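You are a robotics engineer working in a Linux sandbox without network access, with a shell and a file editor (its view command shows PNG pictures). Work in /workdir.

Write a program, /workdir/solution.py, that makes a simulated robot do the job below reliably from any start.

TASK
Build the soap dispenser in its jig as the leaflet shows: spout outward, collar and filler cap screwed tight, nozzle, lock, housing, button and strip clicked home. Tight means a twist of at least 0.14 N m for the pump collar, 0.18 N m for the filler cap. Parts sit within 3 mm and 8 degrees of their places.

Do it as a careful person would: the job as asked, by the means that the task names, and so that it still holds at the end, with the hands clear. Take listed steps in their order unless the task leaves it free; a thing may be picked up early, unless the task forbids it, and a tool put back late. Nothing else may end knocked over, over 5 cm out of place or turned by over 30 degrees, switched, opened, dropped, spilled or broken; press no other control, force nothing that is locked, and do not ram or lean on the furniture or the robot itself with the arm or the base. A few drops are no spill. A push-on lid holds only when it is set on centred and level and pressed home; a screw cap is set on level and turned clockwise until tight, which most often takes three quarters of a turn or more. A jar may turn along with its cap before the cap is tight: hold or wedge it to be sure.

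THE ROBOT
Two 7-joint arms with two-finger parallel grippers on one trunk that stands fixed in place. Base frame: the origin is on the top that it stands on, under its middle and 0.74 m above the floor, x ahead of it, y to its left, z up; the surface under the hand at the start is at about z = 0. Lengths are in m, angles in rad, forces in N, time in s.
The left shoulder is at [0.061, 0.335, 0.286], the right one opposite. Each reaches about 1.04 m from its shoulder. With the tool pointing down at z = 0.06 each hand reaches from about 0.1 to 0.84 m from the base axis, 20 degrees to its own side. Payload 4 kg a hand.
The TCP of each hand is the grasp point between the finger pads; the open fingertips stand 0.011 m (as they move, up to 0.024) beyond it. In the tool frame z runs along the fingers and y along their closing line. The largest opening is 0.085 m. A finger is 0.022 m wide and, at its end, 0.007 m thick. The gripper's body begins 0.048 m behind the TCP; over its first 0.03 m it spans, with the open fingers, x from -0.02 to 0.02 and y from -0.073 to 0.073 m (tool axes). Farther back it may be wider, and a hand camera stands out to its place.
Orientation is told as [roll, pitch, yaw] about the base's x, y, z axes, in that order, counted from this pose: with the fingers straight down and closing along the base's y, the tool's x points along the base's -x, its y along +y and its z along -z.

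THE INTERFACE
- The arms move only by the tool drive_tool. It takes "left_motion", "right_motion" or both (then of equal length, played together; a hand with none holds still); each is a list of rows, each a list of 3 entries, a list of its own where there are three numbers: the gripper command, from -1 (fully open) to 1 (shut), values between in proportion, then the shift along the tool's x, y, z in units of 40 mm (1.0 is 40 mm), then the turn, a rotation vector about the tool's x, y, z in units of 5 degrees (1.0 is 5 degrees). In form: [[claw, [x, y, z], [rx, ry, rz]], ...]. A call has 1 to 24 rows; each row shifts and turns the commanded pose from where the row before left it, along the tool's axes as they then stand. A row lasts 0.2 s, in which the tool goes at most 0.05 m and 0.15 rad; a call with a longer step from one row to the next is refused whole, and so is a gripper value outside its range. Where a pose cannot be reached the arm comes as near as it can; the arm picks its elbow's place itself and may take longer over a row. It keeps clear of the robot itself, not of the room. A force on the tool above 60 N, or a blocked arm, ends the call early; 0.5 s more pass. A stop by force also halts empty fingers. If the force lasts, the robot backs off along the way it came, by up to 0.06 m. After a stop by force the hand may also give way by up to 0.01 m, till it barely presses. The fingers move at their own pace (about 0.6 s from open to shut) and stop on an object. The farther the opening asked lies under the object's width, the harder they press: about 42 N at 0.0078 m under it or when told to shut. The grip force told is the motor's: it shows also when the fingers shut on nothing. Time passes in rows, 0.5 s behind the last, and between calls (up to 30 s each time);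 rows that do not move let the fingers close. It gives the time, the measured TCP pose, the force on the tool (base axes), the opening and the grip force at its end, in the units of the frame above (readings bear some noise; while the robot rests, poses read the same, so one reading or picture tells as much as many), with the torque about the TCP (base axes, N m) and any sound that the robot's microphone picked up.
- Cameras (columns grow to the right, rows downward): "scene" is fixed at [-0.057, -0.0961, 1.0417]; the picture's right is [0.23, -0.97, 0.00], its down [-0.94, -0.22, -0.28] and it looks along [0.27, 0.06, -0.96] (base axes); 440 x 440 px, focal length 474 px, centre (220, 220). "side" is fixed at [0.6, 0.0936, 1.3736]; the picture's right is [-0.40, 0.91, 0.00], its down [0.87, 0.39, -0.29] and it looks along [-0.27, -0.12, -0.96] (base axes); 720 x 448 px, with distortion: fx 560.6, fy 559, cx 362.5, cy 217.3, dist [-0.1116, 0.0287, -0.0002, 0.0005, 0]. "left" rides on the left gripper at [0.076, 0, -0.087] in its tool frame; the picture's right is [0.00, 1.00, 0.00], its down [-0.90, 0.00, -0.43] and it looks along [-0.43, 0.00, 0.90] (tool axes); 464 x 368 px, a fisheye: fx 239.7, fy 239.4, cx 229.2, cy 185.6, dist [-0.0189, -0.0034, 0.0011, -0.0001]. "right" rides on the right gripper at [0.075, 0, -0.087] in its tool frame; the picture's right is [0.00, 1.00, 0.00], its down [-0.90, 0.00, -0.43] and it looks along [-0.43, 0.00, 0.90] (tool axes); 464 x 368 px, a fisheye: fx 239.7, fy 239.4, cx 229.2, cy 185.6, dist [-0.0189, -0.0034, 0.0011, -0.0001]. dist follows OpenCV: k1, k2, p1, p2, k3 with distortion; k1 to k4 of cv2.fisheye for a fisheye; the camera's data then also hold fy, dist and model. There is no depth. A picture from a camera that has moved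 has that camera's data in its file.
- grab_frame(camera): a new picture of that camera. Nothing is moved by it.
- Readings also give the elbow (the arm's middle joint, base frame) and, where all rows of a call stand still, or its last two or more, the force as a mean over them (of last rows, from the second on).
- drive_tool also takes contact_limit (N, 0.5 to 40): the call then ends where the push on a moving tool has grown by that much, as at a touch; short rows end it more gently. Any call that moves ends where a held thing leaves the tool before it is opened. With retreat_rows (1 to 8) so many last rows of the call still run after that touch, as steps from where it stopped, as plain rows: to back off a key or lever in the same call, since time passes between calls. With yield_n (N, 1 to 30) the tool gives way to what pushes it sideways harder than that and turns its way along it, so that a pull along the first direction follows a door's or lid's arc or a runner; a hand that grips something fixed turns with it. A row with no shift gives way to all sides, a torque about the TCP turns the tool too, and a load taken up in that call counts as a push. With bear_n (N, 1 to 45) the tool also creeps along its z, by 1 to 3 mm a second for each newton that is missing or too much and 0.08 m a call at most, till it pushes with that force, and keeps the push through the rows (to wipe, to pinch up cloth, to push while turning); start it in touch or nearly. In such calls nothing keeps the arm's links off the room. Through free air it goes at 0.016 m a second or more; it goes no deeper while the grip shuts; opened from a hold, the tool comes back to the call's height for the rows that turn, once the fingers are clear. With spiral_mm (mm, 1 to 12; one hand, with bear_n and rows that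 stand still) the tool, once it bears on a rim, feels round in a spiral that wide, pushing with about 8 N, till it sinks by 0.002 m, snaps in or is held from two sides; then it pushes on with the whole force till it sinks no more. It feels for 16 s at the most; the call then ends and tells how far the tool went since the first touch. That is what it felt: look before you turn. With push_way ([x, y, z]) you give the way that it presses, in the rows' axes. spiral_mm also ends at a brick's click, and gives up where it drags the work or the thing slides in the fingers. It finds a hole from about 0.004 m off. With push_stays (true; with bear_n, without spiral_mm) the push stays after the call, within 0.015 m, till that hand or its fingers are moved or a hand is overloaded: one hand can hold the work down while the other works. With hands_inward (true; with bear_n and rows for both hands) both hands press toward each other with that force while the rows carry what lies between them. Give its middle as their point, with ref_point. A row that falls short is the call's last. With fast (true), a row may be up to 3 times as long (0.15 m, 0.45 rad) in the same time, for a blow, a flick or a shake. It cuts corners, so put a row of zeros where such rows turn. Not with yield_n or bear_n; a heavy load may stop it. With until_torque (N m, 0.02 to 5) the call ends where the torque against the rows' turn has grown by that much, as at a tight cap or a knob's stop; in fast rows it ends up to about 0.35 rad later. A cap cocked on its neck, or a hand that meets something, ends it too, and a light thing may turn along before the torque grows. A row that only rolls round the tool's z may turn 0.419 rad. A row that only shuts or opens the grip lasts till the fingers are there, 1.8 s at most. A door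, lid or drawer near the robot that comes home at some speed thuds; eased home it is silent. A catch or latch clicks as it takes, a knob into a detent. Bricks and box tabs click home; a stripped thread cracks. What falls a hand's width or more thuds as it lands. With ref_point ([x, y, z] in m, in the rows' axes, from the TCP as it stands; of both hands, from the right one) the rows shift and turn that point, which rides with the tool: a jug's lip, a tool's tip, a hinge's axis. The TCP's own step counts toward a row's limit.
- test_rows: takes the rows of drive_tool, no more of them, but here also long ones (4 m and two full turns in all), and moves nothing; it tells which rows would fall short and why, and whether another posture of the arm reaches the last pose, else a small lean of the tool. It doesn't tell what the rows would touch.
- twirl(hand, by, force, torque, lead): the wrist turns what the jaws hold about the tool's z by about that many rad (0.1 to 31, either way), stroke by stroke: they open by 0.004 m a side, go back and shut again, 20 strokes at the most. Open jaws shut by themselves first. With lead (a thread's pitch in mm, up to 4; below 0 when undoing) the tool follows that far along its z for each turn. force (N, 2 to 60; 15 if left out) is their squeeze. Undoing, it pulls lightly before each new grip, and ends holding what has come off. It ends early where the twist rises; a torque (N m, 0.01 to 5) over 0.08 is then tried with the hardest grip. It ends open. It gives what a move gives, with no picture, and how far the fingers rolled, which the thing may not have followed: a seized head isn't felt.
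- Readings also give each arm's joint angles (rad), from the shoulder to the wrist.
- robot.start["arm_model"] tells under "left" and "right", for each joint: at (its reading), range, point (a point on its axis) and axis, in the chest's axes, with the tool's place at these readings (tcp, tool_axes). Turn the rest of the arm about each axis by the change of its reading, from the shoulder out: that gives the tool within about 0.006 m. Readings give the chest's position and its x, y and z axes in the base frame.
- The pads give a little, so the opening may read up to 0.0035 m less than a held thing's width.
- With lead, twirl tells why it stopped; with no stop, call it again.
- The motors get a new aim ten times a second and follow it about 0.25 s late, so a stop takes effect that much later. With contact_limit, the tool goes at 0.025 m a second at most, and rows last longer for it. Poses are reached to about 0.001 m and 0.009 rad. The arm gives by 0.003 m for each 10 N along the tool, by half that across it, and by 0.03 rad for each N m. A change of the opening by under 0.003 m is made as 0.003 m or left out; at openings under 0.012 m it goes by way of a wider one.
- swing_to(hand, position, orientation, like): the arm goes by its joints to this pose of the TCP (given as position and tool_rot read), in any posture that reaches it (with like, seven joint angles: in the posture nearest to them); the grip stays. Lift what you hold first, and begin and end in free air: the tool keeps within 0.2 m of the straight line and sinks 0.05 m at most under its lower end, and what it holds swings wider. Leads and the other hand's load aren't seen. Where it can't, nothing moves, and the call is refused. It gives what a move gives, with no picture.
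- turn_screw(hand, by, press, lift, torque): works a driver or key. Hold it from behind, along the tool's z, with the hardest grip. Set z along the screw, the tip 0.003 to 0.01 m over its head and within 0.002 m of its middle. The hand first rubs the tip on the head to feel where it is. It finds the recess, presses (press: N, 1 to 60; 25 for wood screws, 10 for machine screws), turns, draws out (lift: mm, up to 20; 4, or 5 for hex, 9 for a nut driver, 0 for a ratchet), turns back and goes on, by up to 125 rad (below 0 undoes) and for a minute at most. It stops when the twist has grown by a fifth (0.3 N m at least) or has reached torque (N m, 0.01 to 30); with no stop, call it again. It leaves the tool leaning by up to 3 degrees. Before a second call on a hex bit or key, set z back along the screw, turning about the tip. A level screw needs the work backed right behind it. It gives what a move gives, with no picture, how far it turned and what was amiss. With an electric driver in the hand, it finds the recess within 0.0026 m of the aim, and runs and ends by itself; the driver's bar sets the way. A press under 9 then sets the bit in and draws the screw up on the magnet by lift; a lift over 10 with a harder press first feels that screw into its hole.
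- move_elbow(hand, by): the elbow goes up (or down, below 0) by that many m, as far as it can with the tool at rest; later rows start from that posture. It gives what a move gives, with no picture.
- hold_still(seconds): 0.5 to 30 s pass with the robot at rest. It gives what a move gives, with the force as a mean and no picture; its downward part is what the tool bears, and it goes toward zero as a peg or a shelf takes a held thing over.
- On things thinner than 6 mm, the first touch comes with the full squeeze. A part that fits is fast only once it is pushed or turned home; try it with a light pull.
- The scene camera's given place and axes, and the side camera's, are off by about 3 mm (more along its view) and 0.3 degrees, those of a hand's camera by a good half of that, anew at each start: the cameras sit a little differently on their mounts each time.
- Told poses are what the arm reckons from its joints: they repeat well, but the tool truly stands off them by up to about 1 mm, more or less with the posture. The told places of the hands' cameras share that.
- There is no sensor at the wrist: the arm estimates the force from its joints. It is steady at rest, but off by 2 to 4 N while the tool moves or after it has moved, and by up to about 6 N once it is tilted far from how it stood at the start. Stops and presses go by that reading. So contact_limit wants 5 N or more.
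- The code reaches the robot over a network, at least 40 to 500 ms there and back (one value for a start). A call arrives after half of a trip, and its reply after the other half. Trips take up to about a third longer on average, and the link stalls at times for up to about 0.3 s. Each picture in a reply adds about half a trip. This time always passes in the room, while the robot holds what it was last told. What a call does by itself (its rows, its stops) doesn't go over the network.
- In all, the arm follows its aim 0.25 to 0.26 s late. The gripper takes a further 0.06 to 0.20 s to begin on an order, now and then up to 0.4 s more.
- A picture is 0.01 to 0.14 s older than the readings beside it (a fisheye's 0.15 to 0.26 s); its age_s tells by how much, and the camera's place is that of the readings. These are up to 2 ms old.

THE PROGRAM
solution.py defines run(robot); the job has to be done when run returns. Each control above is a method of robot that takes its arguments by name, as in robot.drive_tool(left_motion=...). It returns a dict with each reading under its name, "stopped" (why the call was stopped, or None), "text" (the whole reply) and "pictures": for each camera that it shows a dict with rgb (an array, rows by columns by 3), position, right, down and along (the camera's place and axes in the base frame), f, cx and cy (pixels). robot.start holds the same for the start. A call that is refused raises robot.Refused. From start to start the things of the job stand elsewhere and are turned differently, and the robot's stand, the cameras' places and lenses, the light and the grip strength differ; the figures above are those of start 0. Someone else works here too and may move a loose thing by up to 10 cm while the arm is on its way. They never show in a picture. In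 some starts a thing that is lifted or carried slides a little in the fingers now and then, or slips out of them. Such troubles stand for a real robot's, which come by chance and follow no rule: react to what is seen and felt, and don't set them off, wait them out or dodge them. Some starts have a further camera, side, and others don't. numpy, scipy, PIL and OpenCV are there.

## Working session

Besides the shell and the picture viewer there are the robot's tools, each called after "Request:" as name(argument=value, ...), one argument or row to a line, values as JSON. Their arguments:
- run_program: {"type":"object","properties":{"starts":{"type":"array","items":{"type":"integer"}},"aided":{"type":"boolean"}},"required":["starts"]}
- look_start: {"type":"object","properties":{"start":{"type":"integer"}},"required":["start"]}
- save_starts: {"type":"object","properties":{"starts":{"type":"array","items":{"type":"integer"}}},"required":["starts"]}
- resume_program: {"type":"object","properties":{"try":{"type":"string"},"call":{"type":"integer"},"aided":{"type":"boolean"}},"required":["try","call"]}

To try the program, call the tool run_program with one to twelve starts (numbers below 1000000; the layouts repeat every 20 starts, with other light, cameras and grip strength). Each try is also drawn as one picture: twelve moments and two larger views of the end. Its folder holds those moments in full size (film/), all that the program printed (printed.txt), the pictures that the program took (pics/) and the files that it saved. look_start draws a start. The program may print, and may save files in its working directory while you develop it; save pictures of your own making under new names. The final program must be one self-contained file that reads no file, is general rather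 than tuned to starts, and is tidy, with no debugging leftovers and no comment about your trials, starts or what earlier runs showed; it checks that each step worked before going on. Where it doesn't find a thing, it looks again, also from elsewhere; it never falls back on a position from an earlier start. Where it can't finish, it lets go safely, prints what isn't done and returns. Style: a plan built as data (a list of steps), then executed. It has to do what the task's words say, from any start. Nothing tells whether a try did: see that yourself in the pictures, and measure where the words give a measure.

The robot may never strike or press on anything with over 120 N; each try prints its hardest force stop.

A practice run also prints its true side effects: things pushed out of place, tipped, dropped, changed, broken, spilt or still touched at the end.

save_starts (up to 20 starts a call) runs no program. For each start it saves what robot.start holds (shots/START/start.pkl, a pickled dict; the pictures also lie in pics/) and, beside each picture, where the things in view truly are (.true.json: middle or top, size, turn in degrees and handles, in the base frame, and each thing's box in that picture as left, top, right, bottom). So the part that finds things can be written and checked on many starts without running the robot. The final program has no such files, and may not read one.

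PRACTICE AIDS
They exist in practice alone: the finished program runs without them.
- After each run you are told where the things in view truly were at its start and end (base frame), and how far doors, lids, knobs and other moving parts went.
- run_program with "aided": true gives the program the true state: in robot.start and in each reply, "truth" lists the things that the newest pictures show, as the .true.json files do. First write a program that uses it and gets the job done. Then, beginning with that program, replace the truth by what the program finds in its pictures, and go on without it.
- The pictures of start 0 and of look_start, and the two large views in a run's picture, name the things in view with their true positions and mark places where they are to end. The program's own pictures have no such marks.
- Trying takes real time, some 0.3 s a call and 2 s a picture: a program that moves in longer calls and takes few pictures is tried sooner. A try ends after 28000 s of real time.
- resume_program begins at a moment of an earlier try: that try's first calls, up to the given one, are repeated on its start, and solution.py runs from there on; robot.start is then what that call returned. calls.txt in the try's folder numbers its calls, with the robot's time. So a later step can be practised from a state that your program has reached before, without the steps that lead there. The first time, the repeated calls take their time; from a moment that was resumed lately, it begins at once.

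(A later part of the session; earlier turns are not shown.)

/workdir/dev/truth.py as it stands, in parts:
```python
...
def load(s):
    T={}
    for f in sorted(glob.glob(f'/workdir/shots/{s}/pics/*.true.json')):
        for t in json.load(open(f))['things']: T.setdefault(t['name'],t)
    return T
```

Request:
run_program(
  starts=[212,213,214,215,216,217,218,219,225,228,245,226],
)

```text
start 212: the program ran to its end; ended at 1642 s after 828 calls; force stops 0; side effects: none; picture: runs/029_start212/film.png
truly, at the start (base frame, m): pump body middle [0.269, 0.223, 0.02], turned 151.0 degrees; check valve middle [0.469, 0.233, 0.011], turned -11.0 degrees; pump spring middle [0.27, 0.076, 0.011], turned 114.0 degrees; blue piston middle [0.459, 0.156, 0.02], turned -76.0 degrees; tank seal middle [0.175, 0.165, 0.005], turned 164.0 degrees; soap tank middle [0.13, 0.049, 0.028], turned 8.0 degrees; filler sieve middle [0.345, -0.214, 0.011], turned -92.0 degrees; pump collar middle [0.351, 0.355, 0.007], turned -72.0 degrees; soap nozzle middle [0.3, 0.362, 0.006], turned -174.0 degrees; lock barrel middle [0.492, -0.151, 0.009], turned 35.0 degrees; pump housing middle [0.432, 0.443, 0.024], turned 73.0 degrees; push button middle [0.205, 0.412, 0.008], turned -92.0 degrees; filler cap middle [0.177, 0.304, 0.009], turned -143.0 degrees; front strip middle [0.123, -0.113, 0.006], turned 106.0 degrees; leaflet middle [0.631, 0.15, 0.133], turned -89.0 degrees; back plate middle [0.366, 0.13, 0.024], turned -90.0 degrees
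truly, at the end (base frame, m): pump body middle [0.365, 0.2, 0.034], turned -180.0 degrees; check valve middle [0.366, 0.2, 0.029], turned -13.0 degrees; pump spring middle [0.366, 0.2, 0.033], turned 116.0 degrees; blue piston middle [0.365, 0.2, 0.063], turned -79.0 degrees; tank seal middle [0.365, 0.14, 0.019], turned 162.0 degrees; soap tank middle [0.366, 0.098, 0.052], turned -90.0 degrees; filler sieve middle [0.366, 0.057, 0.077], turned -91.0 degrees; pump collar middle [0.365, 0.2, 0.05], turned -71.0 degrees; soap nozzle middle [0.365, 0.249, 0.027], turned -89.0 degrees; lock barrel middle [0.366, 0.017, 0.03], turned 31.0 degrees; pump housing middle [0.366, 0.2, 0.038], turned 90.0 degrees; push button middle [0.365, 0.2, 0.08], turned -76.0 degrees; filler cap middle [0.366, 0.057, 0.081], turned 39.0 degrees; front strip middle [0.365, 0.12, 0.07], turned 90.0 degrees; pressure gauge middle [0.396, -0.31, 0.026], turned -90.0 degrees; leaflet middle [0.64, -0.59, 0.133], turned -90.0 degrees
The dispenser is built.

start 213: the program ran to its end; ended at 2518 s after 1143 calls; force stops 0; side effects: none; picture: runs/029_start213/film.png
truly, at the start (base frame, m): pump body middle [0.239, 0.164, 0.02], turned 34.0 degrees; check valve middle [0.137, 0.164, 0.011], turned 49.0 degrees; pump spring middle [0.336, -0.104, 0.011], turned -84.0 degrees; blue piston middle [0.513, 0.171, 0.02], turned 167.0 degrees; tank seal middle [0.297, 0.019, 0.005], turned -69.0 degrees; soap tank middle [0.54, -0.042, 0.028], turned 90.0 degrees; filler sieve middle [0.262, 0.072, 0.011], turned 43.0 degrees; pump collar middle [0.3, 0.139, 0.007], turned 167.0 degrees; soap nozzle middle [0.388, 0.274, 0.006], turned -26.0 degrees; lock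 barrel middle [0.349, 0.019, 0.009], turned 80.0 degrees; pump housing middle [0.329, 0.376, 0.024], turned 116.0 degrees; push button middle [0.167, 0.337, 0.008], turned -77.0 degrees; filler cap middle [0.569, -0.19, 0.009], turned 84.0 degrees; front strip middle [0.169, -0.046, 0.006], turned -75.0 degrees; back plate middle [0.416, 0.08, 0.024], turned -90.0 degrees; pressure gauge middle [0.446, -0.36, 0.026], turned -90.0 degrees
truly, at the end (base frame, m): pump body middle [0.415, 0.15, 0.034], turned 0.0 degrees; check valve middle [0.415, 0.149, 0.029], turned 87.0 degrees; pump spring middle [0.416, 0.15, 0.033], turned -93.0 degrees; blue piston middle [0.416, 0.15, 0.063], turned 162.0 degrees; tank seal middle [0.416, 0.09, 0.019], turned -69.0 degrees; soap tank middle [0.416, 0.047, 0.052], turned -90.0 degrees; filler sieve middle [0.415, 0.006, 0.077], turned 57.0 degrees; pump collar middle [0.415, 0.15, 0.05], turned 166.0 degrees; soap nozzle middle [0.415, 0.199, 0.027], turned -90.0 degrees; lock barrel middle [0.416, -0.033, 0.03], turned 81.0 degrees; pump housing middle [0.416, 0.15, 0.038], turned 90.0 degrees; push button middle [0.416, 0.15, 0.08], turned -32.0 degrees; filler cap middle [0.416, 0.006, 0.081], turned -108.0 degrees; front strip middle [0.415, 0.07, 0.07], turned -90.0 degrees; pressure gauge middle [0.446, -0.36, 0.026], turned -90.0 degrees; hose tail middle [0.346, -0.393, 0.02], turned -90.0 degrees
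lock barrel: the fingers cannot get at it
lock barrel: the fingers cannot get at it
lock barrel: the fingers cannot get at it
lock barrel: the fingers cannot get at it
lock barrel: the fingers cannot get at it
lock barrel: the fingers cannot get at it
lock barrel: the fingers cannot get at it
lock barrel: the fingers cannot get at it
The dispenser is built.

start 214: the program ran to its end; ended at 1692 s after 792 calls; force stops 0; side effects: none; picture: runs/029_start214/film.png
truly, at the start (base frame, m): pump body middle [0.202, -0.036, 0.02], turned -8.0 degrees; check valve middle [0.264, 0.028, 0.011], turned 33.0 degrees; pump spring middle [0.507, 0.027, 0.011], turned 81.0 degrees; blue piston middle [0.319, 0.167, 0.02], turned -69.0 degrees; tank seal middle [0.275, -0.139, 0.005], turned -95.0 degrees; soap tank middle [0.445, -0.201, 0.028], turned -8.0 degrees; filler sieve middle [0.529, 0.111, 0.011], turned -70.0 degrees; pump collar middle [0.343, 0.078, 0.007], turned 59.0 degrees; soap nozzle middle [0.551, 0.446, 0.006], turned 105.0 degrees; lock barrel middle [0.428, 0.291, 0.009], turned 71.0 degrees; pump housing middle [0.515, 0.335, 0.024], turned -107.0 degrees; push button middle [0.146, 0.319, 0.008], turned 75.0 degrees; filler cap middle [0.527, -0.112, 0.009], turned -33.0 degrees; front strip middle [0.293, -0.031, 0.006], turned -9.0 degrees; back plate middle [0.416, 0.08, 0.024], turned -90.0 degrees; pressure gauge middle [0.446, -0.36, 0.026], turned -90.0 degrees
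truly, at the end (base frame, m): pump body middle [0.415, 0.15, 0.034], turned 0.0 degrees; check valve middle [0.415, 0.15, 0.029], turned 29.0 degrees; pump spring middle [0.416, 0.15, 0.033], turned 82.0 degrees; blue piston middle [0.416, 0.15, 0.063], turned -71.0 degrees; tank seal middle [0.416, 0.091, 0.019], turned -90.0 degrees; soap tank middle [0.416, 0.048, 0.052], turned -90.0 degrees; filler sieve middle [0.416, 0.007, 0.077], turned -70.0 degrees; pump collar middle [0.415, 0.15, 0.05], turned 150.0 degrees; soap nozzle middle [0.415, 0.199, 0.027], turned -90.0 degrees; lock barrel middle [0.417, -0.033, 0.03], turned 58.0 degrees; pump housing middle [0.416, 0.15, 0.038], turned -89.0 degrees; push button middle [0.416, 0.15, 0.08], turned 123.0 degrees; filler cap middle [0.416, 0.007, 0.081], turned 135.0 degrees; front strip middle [0.416, 0.07, 0.07], turned -90.0 degrees; pressure gauge middle [0.446, -0.36, 0.026], turned -90.0 degrees; hose tail middle [0.346, -0.393, 0.02], turned -90.0 degrees
The dispenser is built.

start 215: the program ran to its end; ended at 1773 s after 807 calls; force stops 0; side effects: none; picture: runs/029_start215/film.png
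truly, at the start (base frame, m): pump body middle [0.481, 0.056, 0.02], turned 55.0 degrees; check valve middle [0.397, 0.283, 0.011], turned 143.0 degrees; pump spring middle [0.256, 0.274, 0.011], turned -100.0 degrees; blue piston middle [0.459, 0.184, 0.02], turned -61.0 degrees; tank seal middle [0.289, -0.164, 0.005], turned 153.0 degrees; soap tank middle [0.454, -0.137, 0.028], turned 101.0 degrees; filler sieve middle [0.154, -0.128, 0.011], turned 60.0 degrees; pump collar middle [0.494, 0.247, 0.007], turned -160.0 degrees; soap nozzle middle [0.316, 0.293, 0.006], turned -121.0 degrees; lock barrel middle [0.191, -0.206, 0.009], turned -140.0 degrees; pump housing middle [0.154, -0.006, 0.024], turned -117.0 degrees; push button middle [0.317, 0.48, 0.008], turned -59.0 degrees; filler cap middle [0.552, -0.262, 0.009], turned -52.0 degrees; front strip middle [0.283, -0.099, 0.006], turned -4.0 degrees; leaflet middle [0.643, 0.059, 0.133], turned -90.0 degrees; back plate middle [0.366, 0.08, 0.024], turned -90.0 degrees
truly, at the end (base frame, m): pump body middle [0.365, 0.15, 0.034], turned 90.0 degrees; check valve middle [0.366, 0.151, 0.029], turned 139.0 degrees; pump spring middle [0.366, 0.15, 0.033], turned -91.0 degrees; blue piston middle [0.365, 0.15, 0.063], turned -63.0 degrees; tank seal middle [0.366, 0.091, 0.019], turned 157.0 degrees; soap tank middle [0.366, 0.048, 0.052], turned -90.0 degrees; filler sieve middle [0.366, 0.007, 0.077], turned 59.0 degrees; pump collar middle [0.365, 0.15, 0.05], turned -161.0 degrees; soap nozzle middle [0.365, 0.199, 0.027], turned -89.0 degrees; lock barrel middle [0.367, -0.033, 0.03], turned -86.0 degrees; pump housing middle [0.366, 0.151, 0.038], turned 180.0 degrees; push button middle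 [0.365, 0.15, 0.08], turned -59.0 degrees; filler cap middle [0.366, 0.007, 0.081], turned 113.0 degrees; front strip middle [0.366, 0.071, 0.07], turned -90.0 degrees; pressure gauge middle [0.396, -0.36, 0.026], turned -90.0 degrees; leaflet middle [0.64, -0.64, 0.133], turned -90.0 degrees
The dispenser is built.

start 216: the program ran to its end; ended at 1878 s after 990 calls; force stops 0; side effects: none; picture: runs/029_start216/film.png
truly, at the start (base frame, m): pump body middle [0.484, 0.346, 0.02], turned 143.0 degrees; check valve middle [0.392, 0.178, 0.011], turned 71.0 degrees; pump spring middle [0.299, 0.084, 0.011], turned 178.0 degrees; blue piston middle [0.186, 0.028, 0.02], turned 28.0 degrees; tank seal middle [0.327, -0.195, 0.005], turned -82.0 degrees; soap tank middle [0.38, -0.359, 0.028], turned -165.0 degrees; filler sieve middle [0.293, -0.137, 0.011], turned 108.0 degrees; pump collar middle [0.399, 0.245, 0.007], turned 74.0 degrees; soap nozzle middle [0.508, 0.093, 0.006], turned -58.0 degrees; lock barrel middle [0.553, -0.022, 0.009], turned -112.0 degrees; pump housing middle [0.529, 0.259, 0.024], turned 38.0 degrees; push button middle [0.204, 0.215, 0.008], turned -97.0 degrees; filler cap middle [0.55, -0.282, 0.009], turned 147.0 degrees; front strip middle [0.432, -0.272, 0.006], turned -172.0 degrees; back plate middle [0.416, -0.02, 0.024], turned -90.0 degrees; leaflet middle [0.698, 0.01, 0.133], turned -91.0 degrees
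truly, at the end (base frame, m): pump body middle [0.415, 0.05, 0.034], turned 90.0 degrees; check valve middle [0.416, 0.05, 0.029], turned 77.0 degrees; pump spring middle [0.415, 0.051, 0.033], turned 175.0 degrees; blue piston middle [0.415, 0.051, 0.063], turned 31.0 degrees; tank seal middle [0.416, -0.009, 0.019], turned -86.0 degrees; soap tank middle [0.416, -0.052, 0.052], turned -90.0 degrees; filler sieve middle [0.416, -0.093, 0.077], turned 108.0 degrees; pump collar middle [0.415, 0.05, 0.05], turned 75.0 degrees; soap nozzle middle [0.416, 0.099, 0.027], turned -91.0 degrees; lock barrel middle [0.416, -0.133, 0.03], turned 81.0 degrees; pump housing middle [0.416, 0.05, 0.038], turned 0.0 degrees; push button middle [0.415, 0.051, 0.08], turned -99.0 degrees; filler cap middle [0.416, -0.093, 0.081], turned -45.0 degrees; front strip middle [0.416, -0.03, 0.07], turned -89.0 degrees; pressure gauge middle [0.446, -0.46, 0.026], turned -90.0 degrees; hose tail middle [0.346, -0.435, 0.02], turned -90.0 degrees
lock barrel: it slipped in the fingers
lock barrel: it slipped in the fingers
pump body: it seems to have shifted in the fingers
pump housing: it slipped in the fingers
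The dispenser is built.

start 217: the program ran to its end; ended at 1845 s after 913 calls; force stops 0; side effects: none; picture: runs/029_start217/film.png
truly, at the start (base frame, m): pump body middle [0.514, 0.116, 0.02], turned -7.0 degrees; check valve middle [0.37, 0.472, 0.011], turned 94.0 degrees; pump spring middle [0.538, 0.032, 0.011], turned 162.0 degrees; blue piston middle [0.479, 0.329, 0.02], turned 38.0 degrees; tank seal middle [0.304, 0.057, 0.005], turned 12.0 degrees; soap tank middle [0.321, -0.168, 0.028], turned -106.0 degrees; filler sieve middle [0.194, -0.088, 0.011], turned -91.0 degrees; pump collar middle [0.274, 0.354, 0.007], turned 90.0 degrees; soap nozzle middle [0.596, 0.379, 0.006], turned -179.0 degrees; lock barrel middle [0.524, -0.141, 0.009], turned 39.0 degrees; pump housing middle [0.293, 0.214, 0.024], turned -29.0 degrees; push button middle [0.315, 0.418, 0.008], turned 165.0 degrees; filler cap middle [0.448, -0.26, 0.009], turned -117.0 degrees; front strip middle [0.526, -0.051, 0.006], turned 81.0 degrees; back plate middle [0.416, 0.08, 0.024], turned -90.0 degrees; leaflet middle [0.676, 0.09, 0.133], turned -89.0 degrees
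truly, at the end (base frame, m): pump body middle [0.415, 0.15, 0.034], turned 0.0 degrees; check valve middle [0.416, 0.15, 0.029], turned 130.0 degrees; pump spring middle [0.416, 0.15, 0.033], turned 156.0 degrees; blue piston middle [0.416, 0.15, 0.063], turned 32.0 degrees; tank seal middle [0.416, 0.091, 0.019], turned 18.0 degrees; soap tank middle [0.416, 0.048, 0.052], turned -90.0 degrees; filler sieve middle [0.416, 0.007, 0.077], turned -91.0 degrees; pump collar middle [0.415, 0.15, 0.05], turned 90.0 degrees; soap nozzle middle [0.415, 0.199, 0.027], turned -89.0 degrees; lock barrel middle [0.416, -0.033, 0.03], turned -106.0 degrees; pump housing middle [0.416, 0.15, 0.038], turned -90.0 degrees; push button middle [0.416, 0.15, 0.08], turned 166.0 degrees; filler cap middle [0.416, 0.007, 0.081], turned 51.0 degrees; front strip middle [0.416, 0.07, 0.07], turned 90.0 degrees; pressure gauge middle [0.446, -0.36, 0.026], turned -87.0 degrees; hose tail middle [0.346, -0.393, 0.02], turned -90.0 degrees
tank seal: it seems to have shifted in the fingers
tank seal: it slipped in the fingers
The dispenser is built.

start 218: the program ran to its end; ended at 1632 s after 845 calls; force stops 0; side effects: none; picture: runs/029_start218/film.png
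truly, at the start (base frame, m): pump body middle [0.306, 0.286, 0.02], turned -110.0 degrees; check valve middle [0.481, -0.001, 0.011], turned 130.0 degrees; pump spring middle [0.354, 0.336, 0.011], turned -2.0 degrees; blue piston middle [0.462, 0.203, 0.02], turned 175.0 degrees; tank seal middle [0.152, -0.068, 0.005], turned -175.0 degrees; soap tank middle [0.487, -0.278, 0.028], turned -101.0 degrees; filler sieve middle [0.483, 0.098, 0.011], turned -90.0 degrees; pump collar middle [0.253, 0.215, 0.007], turned 91.0 degrees; soap nozzle middle [0.395, 0.23, 0.006], turned -176.0 degrees; lock barrel middle [0.258, -0.067, 0.009], turned -112.0 degrees; pump housing middle [0.495, 0.34, 0.024], turned -171.0 degrees; push button middle [0.19, -0.009, 0.008], turned 147.0 degrees; filler cap middle [0.174, -0.221, 0.009], turned -47.0 degrees; front strip middle [0.484, -0.133, 0.006], turned -34.0 degrees; leaflet middle [0.643, 0.058, 0.133], turned -89.0 degrees; back plate middle [0.366, 0.03, 0.024], turned -90.0 degrees
truly, at the end (base frame, m): pump body middle [0.365, 0.1, 0.034], turned -90.0 degrees; check valve middle [0.366, 0.1, 0.029], turned 122.0 degrees; pump spring middle [0.366, 0.1, 0.033], turned -5.0 degrees; blue piston middle [0.366, 0.1, 0.063], turned 166.0 degrees; tank seal middle [0.366, 0.041, 0.019], turned 176.0 degrees; soap tank middle [0.366, -0.002, 0.052], turned -89.0 degrees; filler sieve middle [0.367, -0.043, 0.077], turned -89.0 degrees; pump collar middle [0.365, 0.1, 0.05], turned 91.0 degrees; soap nozzle middle [0.365, 0.149, 0.027], turned -88.0 degrees; lock barrel middle [0.366, -0.083, 0.03], turned -107.0 degrees; pump housing middle [0.366, 0.1, 0.038], turned -180.0 degrees; push button middle [0.366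, 0.1, 0.08], turned 147.0 degrees; filler cap middle [0.366, -0.043, 0.081], turned 105.0 degrees; front strip middle [0.366, 0.02, 0.07], turned -89.0 degrees; pressure gauge middle [0.396, -0.41, 0.026], turned -90.0 degrees
tank seal: the fingers did not close on it as expected
The dispenser is built.

start 219: the program ran to its end; ended at 2008 s after 898 calls; force stops 0; side effects: none; picture: runs/029_start219/film.png
truly, at the start (base frame, m): pump body middle [0.512, 0.031, 0.02], turned -46.0 degrees; check valve middle [0.283, 0.285, 0.011], turned 27.0 degrees; pump spring middle [0.545, -0.079, 0.011], turned 170.0 degrees; blue piston middle [0.331, -0.036, 0.02], turned -50.0 degrees; tank seal middle [0.413, 0.186, 0.005], turned 74.0 degrees; soap tank middle [0.524, -0.366, 0.028], turned -24.0 degrees; filler sieve middle [0.219, -0.209, 0.011], turned -157.0 degrees; pump collar middle [0.237, -0.003, 0.007], turned 51.0 degrees; soap nozzle middle [0.271, 0.168, 0.006], turned -51.0 degrees; lock barrel middle [0.523, -0.135, 0.009], turned -135.0 degrees; pump housing middle [0.435, 0.342, 0.024], turned 95.0 degrees; push button middle [0.511, 0.32, 0.008], turned -22.0 degrees; filler cap middle [0.274, -0.278, 0.009], turned -30.0 degrees; front strip middle [0.488, -0.239, 0.006], turned -18.0 degrees; leaflet middle [0.695, -0.018, 0.133], turned -89.0 degrees; pressure gauge middle [0.446, -0.46, 0.026], turned -90.0 degrees
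truly, at the end (base frame, m): pump body middle [0.415, 0.051, 0.034], turned 0.0 degrees; check valve middle [0.415, 0.051, 0.029], turned 30.0 degrees; pump spring middle [0.416, 0.051, 0.033], turned -164.0 degrees; blue piston middle [0.416, 0.051, 0.063], turned -53.0 degrees; tank seal middle [0.416, -0.009, 0.019], turned 77.0 degrees; soap tank middle [0.415, -0.052, 0.052], turned -90.0 degrees; filler sieve middle [0.416, -0.093, 0.077], turned -159.0 degrees; pump collar middle [0.415, 0.051, 0.05], turned 54.0 degrees; soap nozzle middle [0.415, 0.099, 0.027], turned -89.0 degrees; lock barrel middle [0.416, -0.132, 0.03], turned 88.0 degrees; pump housing middle [0.416, 0.051, 0.038], turned 90.0 degrees; push button middle [0.416, 0.051, 0.08], turned -22.0 degrees; filler cap middle [0.416, -0.093, 0.081], turned 138.0 degrees; front strip middle [0.415, -0.03, 0.07], turned -90.0 degrees; pressure gauge middle [0.446, -0.46, 0.026], turned -90.0 degrees; hose tail middle [0.346, -0.435, 0.02], turned -90.0 degrees
tank seal: the fingers did not close on it as expected
pump spring: it seems to have shifted in the fingers
The dispenser is built.

start 225: the program ran to its end; ended at 2149 s after 1005 calls; force stops 0; side effects: none; picture: runs/029_start225/film.png
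truly, at the start (base frame, m): pump body middle [0.369, 0.371, 0.02], turned -65.0 degrees; check valve middle [0.171, 0.061, 0.011], turned -47.0 degrees; pump spring middle [0.155, -0.009, 0.011], turned -87.0 degrees; blue piston middle [0.365, 0.31, 0.02], turned 50.0 degrees; tank seal middle [0.106, 0.133, 0.005], turned 83.0 degrees; soap tank middle [0.212, -0.274, 0.028], turned -54.0 degrees; filler sieve middle [0.07, -0.196, 0.011], turned 148.0 degrees; pump collar middle [0.055, 0.131, 0.007], turned 59.0 degrees; soap nozzle middle [0.163, 0.157, 0.006], turned -128.0 degrees; lock barrel middle [0.142, -0.052, 0.009], turned -159.0 degrees; pump housing middle [0.16, 0.272, 0.024], turned 19.0 degrees; push button middle [0.225, 0.393, 0.008], turned 99.0 degrees; filler cap middle [0.061, -0.072, 0.009], turned -179.0 degrees; front strip middle [0.095, -0.139, 0.006], turned -13.0 degrees; leaflet middle [0.48, -0.082, 0.133], turned -103.0 degrees; back plate middle [0.266, 0.03, 0.024], turned -90.0 degrees
truly, at the end (base frame, m): pump body middle [0.265, 0.1, 0.034], turned -89.0 degrees; check valve middle [0.265, 0.1, 0.029], turned -52.0 degrees; pump spring middle [0.266, 0.099, 0.033], turned -48.0 degrees; blue piston middle [0.265, 0.1, 0.063], turned 52.0 degrees; tank seal middle [0.266, 0.04, 0.019], turned 68.0 degrees; soap tank middle [0.266, -0.002, 0.052], turned -89.0 degrees; filler sieve middle [0.266, -0.043, 0.077], turned 180.0 degrees; pump collar middle [0.265, 0.1, 0.05], turned 60.0 degrees; soap nozzle middle [0.265, 0.149, 0.027], turned -90.0 degrees; lock barrel middle [0.267, -0.083, 0.03], turned 54.0 degrees; pump housing middle [0.266, 0.1, 0.038], turned 0.0 degrees; push button middle [0.265, 0.1, 0.08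], turned 54.0 degrees; filler cap middle [0.266, -0.043, 0.081], turned -58.0 degrees; front strip middle [0.266, 0.02, 0.07], turned 91.0 degrees; pressure gauge middle [0.296, -0.41, 0.026], turned -90.0 degrees
The dispenser is built.

start 228: the program ran to its end; ended at 2050 s after 913 calls; force stops 0; side effects: none; picture: runs/029_start228/film.png
truly, at the start (base frame, m): pump body middle [0.079, 0.241, 0.02], turned 80.0 degrees; check valve middle [0.406, 0.131, 0.011], turned 158.0 degrees; pump spring middle [0.227, -0.048, 0.011], turned -117.0 degrees; blue piston middle [0.445, 0.078, 0.02], turned 67.0 degrees; tank seal middle [0.438, -0.144, 0.005], turned 96.0 degrees; soap tank middle [0.147, -0.105, 0.028], turned 69.0 degrees; filler sieve middle [0.051, -0.224, 0.011], turned 113.0 degrees; pump collar middle [0.221, 0.231, 0.007], turned 20.0 degrees; soap nozzle middle [0.32, 0.2, 0.006], turned -32.0 degrees; lock barrel middle [0.453, -0.232, 0.009], turned 0.0 degrees; pump housing middle [0.1, 0.036, 0.024], turned 7.0 degrees; push button middle [0.365, 0.277, 0.008], turned -80.0 degrees; filler cap middle [0.315, -0.321, 0.009], turned -110.0 degrees; front strip middle [0.433, -0.047, 0.006], turned -162.0 degrees; leaflet middle [0.587, 0.013, 0.133], turned -90.0 degrees; pressure gauge middle [0.346, -0.46, 0.026], turned -90.0 degrees
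truly, at the end (base frame, m): pump body middle [0.315, 0.05, 0.034], turned -180.0 degrees; pump spring middle [0.315, 0.05, 0.033], turned -72.0 degrees; blue piston middle [0.315, 0.05, 0.063], turned 60.0 degrees; tank seal middle [0.316, -0.009, 0.019], turned 94.0 degrees; soap tank middle [0.316, -0.052, 0.052], turned -89.0 degrees; filler sieve middle [0.316, -0.093, 0.077], turned 162.0 degrees; pump collar middle [0.315, 0.05, 0.05], turned 20.0 degrees; soap nozzle middle [0.315, 0.099, 0.027], turned -90.0 degrees; lock barrel middle [0.316, -0.133, 0.03], turned 122.0 degrees; pump housing middle [0.316, 0.05, 0.038], turned 0.0 degrees; push button middle [0.315, 0.05, 0.08], turned -79.0 degrees; filler cap middle [0.316, -0.093, 0.081], turned 57.0 degrees; front strip middle [0.316, -0.029, 0.07], turned -90.0 degrees; pressure gauge middle [0.346, -0.46, 0.026], turned -90.0 degrees
The dispenser is built.

start 245: the program ran to its end; ended at 2164 s after 1003 calls; force stops 0; side effects: none; picture: runs/029_start245/film.png
truly, at the start (base frame, m): pump body middle [0.369, 0.371, 0.02], turned -65.0 degrees; check valve middle [0.171, 0.061, 0.011], turned -47.0 degrees; pump spring middle [0.155, -0.009, 0.011], turned -87.0 degrees; blue piston middle [0.365, 0.31, 0.02], turned 50.0 degrees; tank seal middle [0.106, 0.133, 0.005], turned 83.0 degrees; soap tank middle [0.212, -0.274, 0.028], turned -54.0 degrees; filler sieve middle [0.07, -0.196, 0.011], turned 148.0 degrees; pump collar middle [0.055, 0.131, 0.007], turned 59.0 degrees; soap nozzle middle [0.163, 0.157, 0.006], turned -128.0 degrees; lock barrel middle [0.142, -0.052, 0.009], turned -159.0 degrees; pump housing middle [0.16, 0.272, 0.024],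 turned 19.0 degrees; push button middle [0.225, 0.393, 0.008], turned 99.0 degrees; filler cap middle [0.061, -0.072, 0.009], turned -179.0 degrees; front strip middle [0.095, -0.139, 0.006], turned -13.0 degrees; leaflet middle [0.48, -0.082, 0.133], turned -103.0 degrees; back plate middle [0.266, 0.03, 0.024], turned -90.0 degrees
truly, at the end (base frame, m): pump body middle [0.265, 0.1, 0.034], turned -89.0 degrees; check valve middle [0.265, 0.1, 0.029], turned -50.0 degrees; pump spring middle [0.265, 0.099, 0.033], turned -52.0 degrees; blue piston middle [0.266, 0.1, 0.063], turned 54.0 degrees; tank seal middle [0.266, 0.04, 0.019], turned 68.0 degrees; soap tank middle [0.265, -0.002, 0.052], turned -90.0 degrees; filler sieve middle [0.266, -0.042, 0.077], turned 177.0 degrees; pump collar middle [0.265, 0.1, 0.05], turned 73.0 degrees; soap nozzle middle [0.266, 0.149, 0.027], turned -93.0 degrees; lock barrel middle [0.265, -0.083, 0.03], turned 65.0 degrees; pump housing middle [0.265, 0.1, 0.038], turned 0.0 degrees; push button middle [0.266, 0.1, 0.08], turned 69.0 degrees; filler cap middle [0.266, -0.043, 0.081], turned -54.0 degrees; front strip middle [0.265, 0.021, 0.07], turned 90.0 degrees; pressure gauge middle [0.296, -0.41, 0.026], turned -90.0 degrees
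The dispenser is built.

start 226: the program ran to its end; ended at 2400 s after 1107 calls; force stops 0; side effects: none; picture: runs/029_start226/film.png
truly, at the start (base frame, m): pump body middle [0.36, 0.014, 0.02], turned -86.0 degrees; check valve middle [0.346, 0.302, 0.011], turned -75.0 degrees; pump spring middle [0.101, 0.219, 0.011], turned -81.0 degrees; blue piston middle [0.29, -0.235, 0.02], turned 45.0 degrees; tank seal middle [0.174, -0.231, 0.005], turned -63.0 degrees; soap tank middle [0.346, -0.347, 0.028], turned 68.0 degrees; filler sieve middle [0.073, -0.114, 0.011], turned -117.0 degrees; pump collar middle [0.166, 0.177, 0.007], turned -56.0 degrees; soap nozzle middle [0.293, 0.261, 0.006], turned -19.0 degrees; lock barrel middle [0.266, 0.182, 0.009], turned -69.0 degrees; pump housing middle [0.137, -0.014, 0.024], turned 159.0 degrees; push button middle [0.081, 0.143, 0.008], turned -66.0 degrees; filler cap middle [0.112, -0.251, 0.009], turned 149.0 degrees; front strip middle [0.364, -0.174, 0.006], turned -31.0 degrees; leaflet middle [0.529, -0.061, 0.133], turned -87.0 degrees; leaflet middle [0.54, -0.74, 0.133], turned -90.0 degrees
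truly, at the end (base frame, m): pump body middle [0.265, 0.05, 0.034], turned -90.0 degrees; pump spring middle [0.266, 0.05, 0.033], turned -56.0 degrees; blue piston middle [0.266, 0.05, 0.063], turned 44.0 degrees; tank seal middle [0.266, -0.009, 0.019], turned -20.0 degrees; soap tank middle [0.266, -0.052, 0.052], turned -90.0 degrees; filler sieve middle [0.266, -0.093, 0.077], turned 165.0 degrees; pump collar middle [0.265, 0.05, 0.05], turned -55.0 degrees; soap nozzle middle [0.265, 0.099, 0.027], turned -89.0 degrees; lock barrel middle [0.266, -0.133, 0.03], turned 119.0 degrees; pump housing middle [0.266, 0.05, 0.038], turned 90.0 degrees; push button middle [0.266, 0.05, 0.08], turned -154.0 degrees; filler cap middle [0.266, -0.093, 0.081], turned -39.0 degrees; front strip middle [0.266, -0.029, 0.07], turned -90.0 degrees; pressure gauge middle [0.296, -0.46, 0.026], turned -90.0 degrees
push button: it slipped in the fingers
soap tank: it seems to have shifted in the fingers
front strip: it seems to have shifted in the fingers
The dispenser is built.
```

```bash
cd /workdir/runs; grep -E "TROUBLE|examine|search|pick|inspect|width" 029_start213/log.txt | head -n 44 | cut -c1-200; cd ..;  grep -c . runs/029_start213/log.txt; python3 - <<'E'
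import pickle
for c in pickle.load(open('/workdir/runs/029_start213/benches.pkl','rb')): print(c['pic'],c['part'],c['place'].round(3),c['views'],len(c['loose']))
E
```

```text
77/19/184 inspect tank seal [1.23] 
77/19/184 pick tank seal left  [0.297 0.019 0.03 ] 90.0 0.0 0.0384 0.0224
82/19/192    width 0.0207 0.0224 4.5 [0.171 0.052 0.232]
136/29/293 examine lock barrel 5 [0.352 0.021 0.009] [1.12 1.04 0.98 0.96] 
136/29/293 TROUBLE lock barrel the fingers cannot get at it
161/34/360 examine lock barrel 5 [0.352 0.019 0.009] [1.12 1.03 0.97 0.9 ] 
161/34/360 TROUBLE lock barrel the fingers cannot get at it
186/39/427 examine lock barrel 5 [0.352 0.018 0.009] [1.17 1.09 0.96 0.91] 
186/39/427 TROUBLE lock barrel the fingers cannot get at it
211/44/494 examine lock barrel 5 [0.352 0.019 0.009] [1.09 0.99 0.96 0.9 ] 
234/49/557 examine lock barrel 5 [0.352 0.018 0.009] [1.13 0.98 0.97 0.97] 
234/49/557 TROUBLE lock barrel the fingers cannot get at it
259/54/623 examine lock barrel 5 [0.352 0.018 0.009] [1.11 1.05 1.04 1.01] 
259/54/623 TROUBLE lock barrel the fingers cannot get at it
284/59/690 examine lock barrel 5 [0.352 0.019 0.009] [1.11 0.88 0.87 0.83] 
284/59/690 TROUBLE lock barrel the fingers cannot get at it
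309/64/757 examine lock barrel 5 [0.352 0.019 0.009] [1.1  1.04 1.02 0.89] 
332/69/821 examine lock barrel 5 [0.352 0.019 0.009] [1.11 1.05 1.03 0.93] 
332/69/821 TROUBLE lock barrel the fingers cannot get at it
359/74/906 examine lock barrel 5 [0.352 0.019 0.009] [1.15 1.13 1.12 1.09] 
383/79/966 examine lock barrel 5 [0.352 0.018 0.009] [1.12 0.94 0.92 0.89] 
383/79/966 TROUBLE lock barrel the fingers cannot get at it
410/84/1050 examine lock barrel 5 [0.352 0.019 0.009] [1.14 1.11 1.08 1.04] 
410/84/1050 pick lock barrel right moving [0.349 0.019 0.029] -6.0517 10.0 0.048 0.032
415/84/1062    width 0.0323 0.032 17.2 [1.41 0.54 1.3 ]
446/87/1132 examine lock barrel 3 [0.309 0.02  0.009] [1.31 1.   0.53 0.5 ] 
446/87/1132 pick lock barrel right moving [0.311 0.001 0.028] 90.0499 20.0 0.0357 0.0197
452/87/1161    width 0.0197 0.0197 17.9 [0.455 0.778 0.079]
483/90/1229 examine lock barrel 3 [0.31  0.    0.016] [1.19 0.77 0.42 0.35] 
483/90/1229 pick lock barrel right  [0.309 0.002 0.047] -84.5862 0.0 0.0357 0.0197
489/90/1244    width 0.019 0.0197 30.7 [-0.278  0.174 -0.178]
531/96/1316 inspect soap nozzle [1.2  0.93 0.83 0.61 0.58 0.57] 
531/96/1316 pick soap nozzle left moving [0.383 0.263 0.027] 64.5238 35.0 0.0424 0.0264
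537/96/1330    width 0.0265 0.0264 19.2 [-0.199  0.352 -0.364]
559/97/1367 inspect soap nozzle [1.45 0.7  0.61 0.5  0.1  0.03] 
559/97/1367 pick soap nozzle left  [0.436 0.278 0.036] 161.6125 0.0 0.0308 0.0148
564/97/1376    width 0.015 0.0148 34.8 [-0.496  0.862  0.204]
604/103/1446 inspect pump body [1.35] 
604/103/1446 pick pump body right  [0.24  0.165 0.039] -55.1685 0.0 0.0499 0.0339
609/103/1454    width 0.034 0.0339 34.8 [ 0.476  0.431 -0.335]
650/109/1528 inspect check valve [1.27] 
650/109/1528 pick check valve right  [0.139 0.164 0.039] -90.0 0.0 0.0241 0.0081
655/109/1535    width 0.0085 0.0081 39.5 [0.112 0.074 0.014]
705/115/1622 inspect pump spring [1.37] 
373
29 lock barrel [0.352 0.021 0.009] [25, 26, 27, 28, 29] 12
34 lock barrel [0.352 0.019 0.009] [30, 31, 32, 33, 34] 12
39 lock barrel [0.352 0.018 0.009] [35, 36, 37, 38, 39] 12
44 lock barrel [0.352 0.019 0.009] [40, 41, 42, 43, 44] 12
49 lock barrel [0.352 0.018 0.009] [45, 46, 47, 48, 49] 12
54 lock barrel [0.352 0.018 0.009] [50, 51, 52, 53, 54] 12
59 lock barrel [0.352 0.019 0.009] [55, 56, 57, 58, 59] 12
64 lock barrel [0.352 0.019 0.009] [60, 61, 62, 63, 64] 12
69 lock barrel [0.352 0.019 0.009] [65, 66, 67, 68, 69] 12
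74 lock barrel [0.352 0.019 0.009] [70, 71, 72, 73, 74] 12
79 lock barrel [0.352 0.018 0.009] [75, 76, 77, 78, 79] 12
84 lock barrel [0.352 0.019 0.009] [80, 81, 82, 83, 84] 12
87 lock barrel [0.309 0.02  0.009] [85, 86, 87] 12
90 lock barrel [0.31  0.    0.016] [88, 89, 90] 12
```

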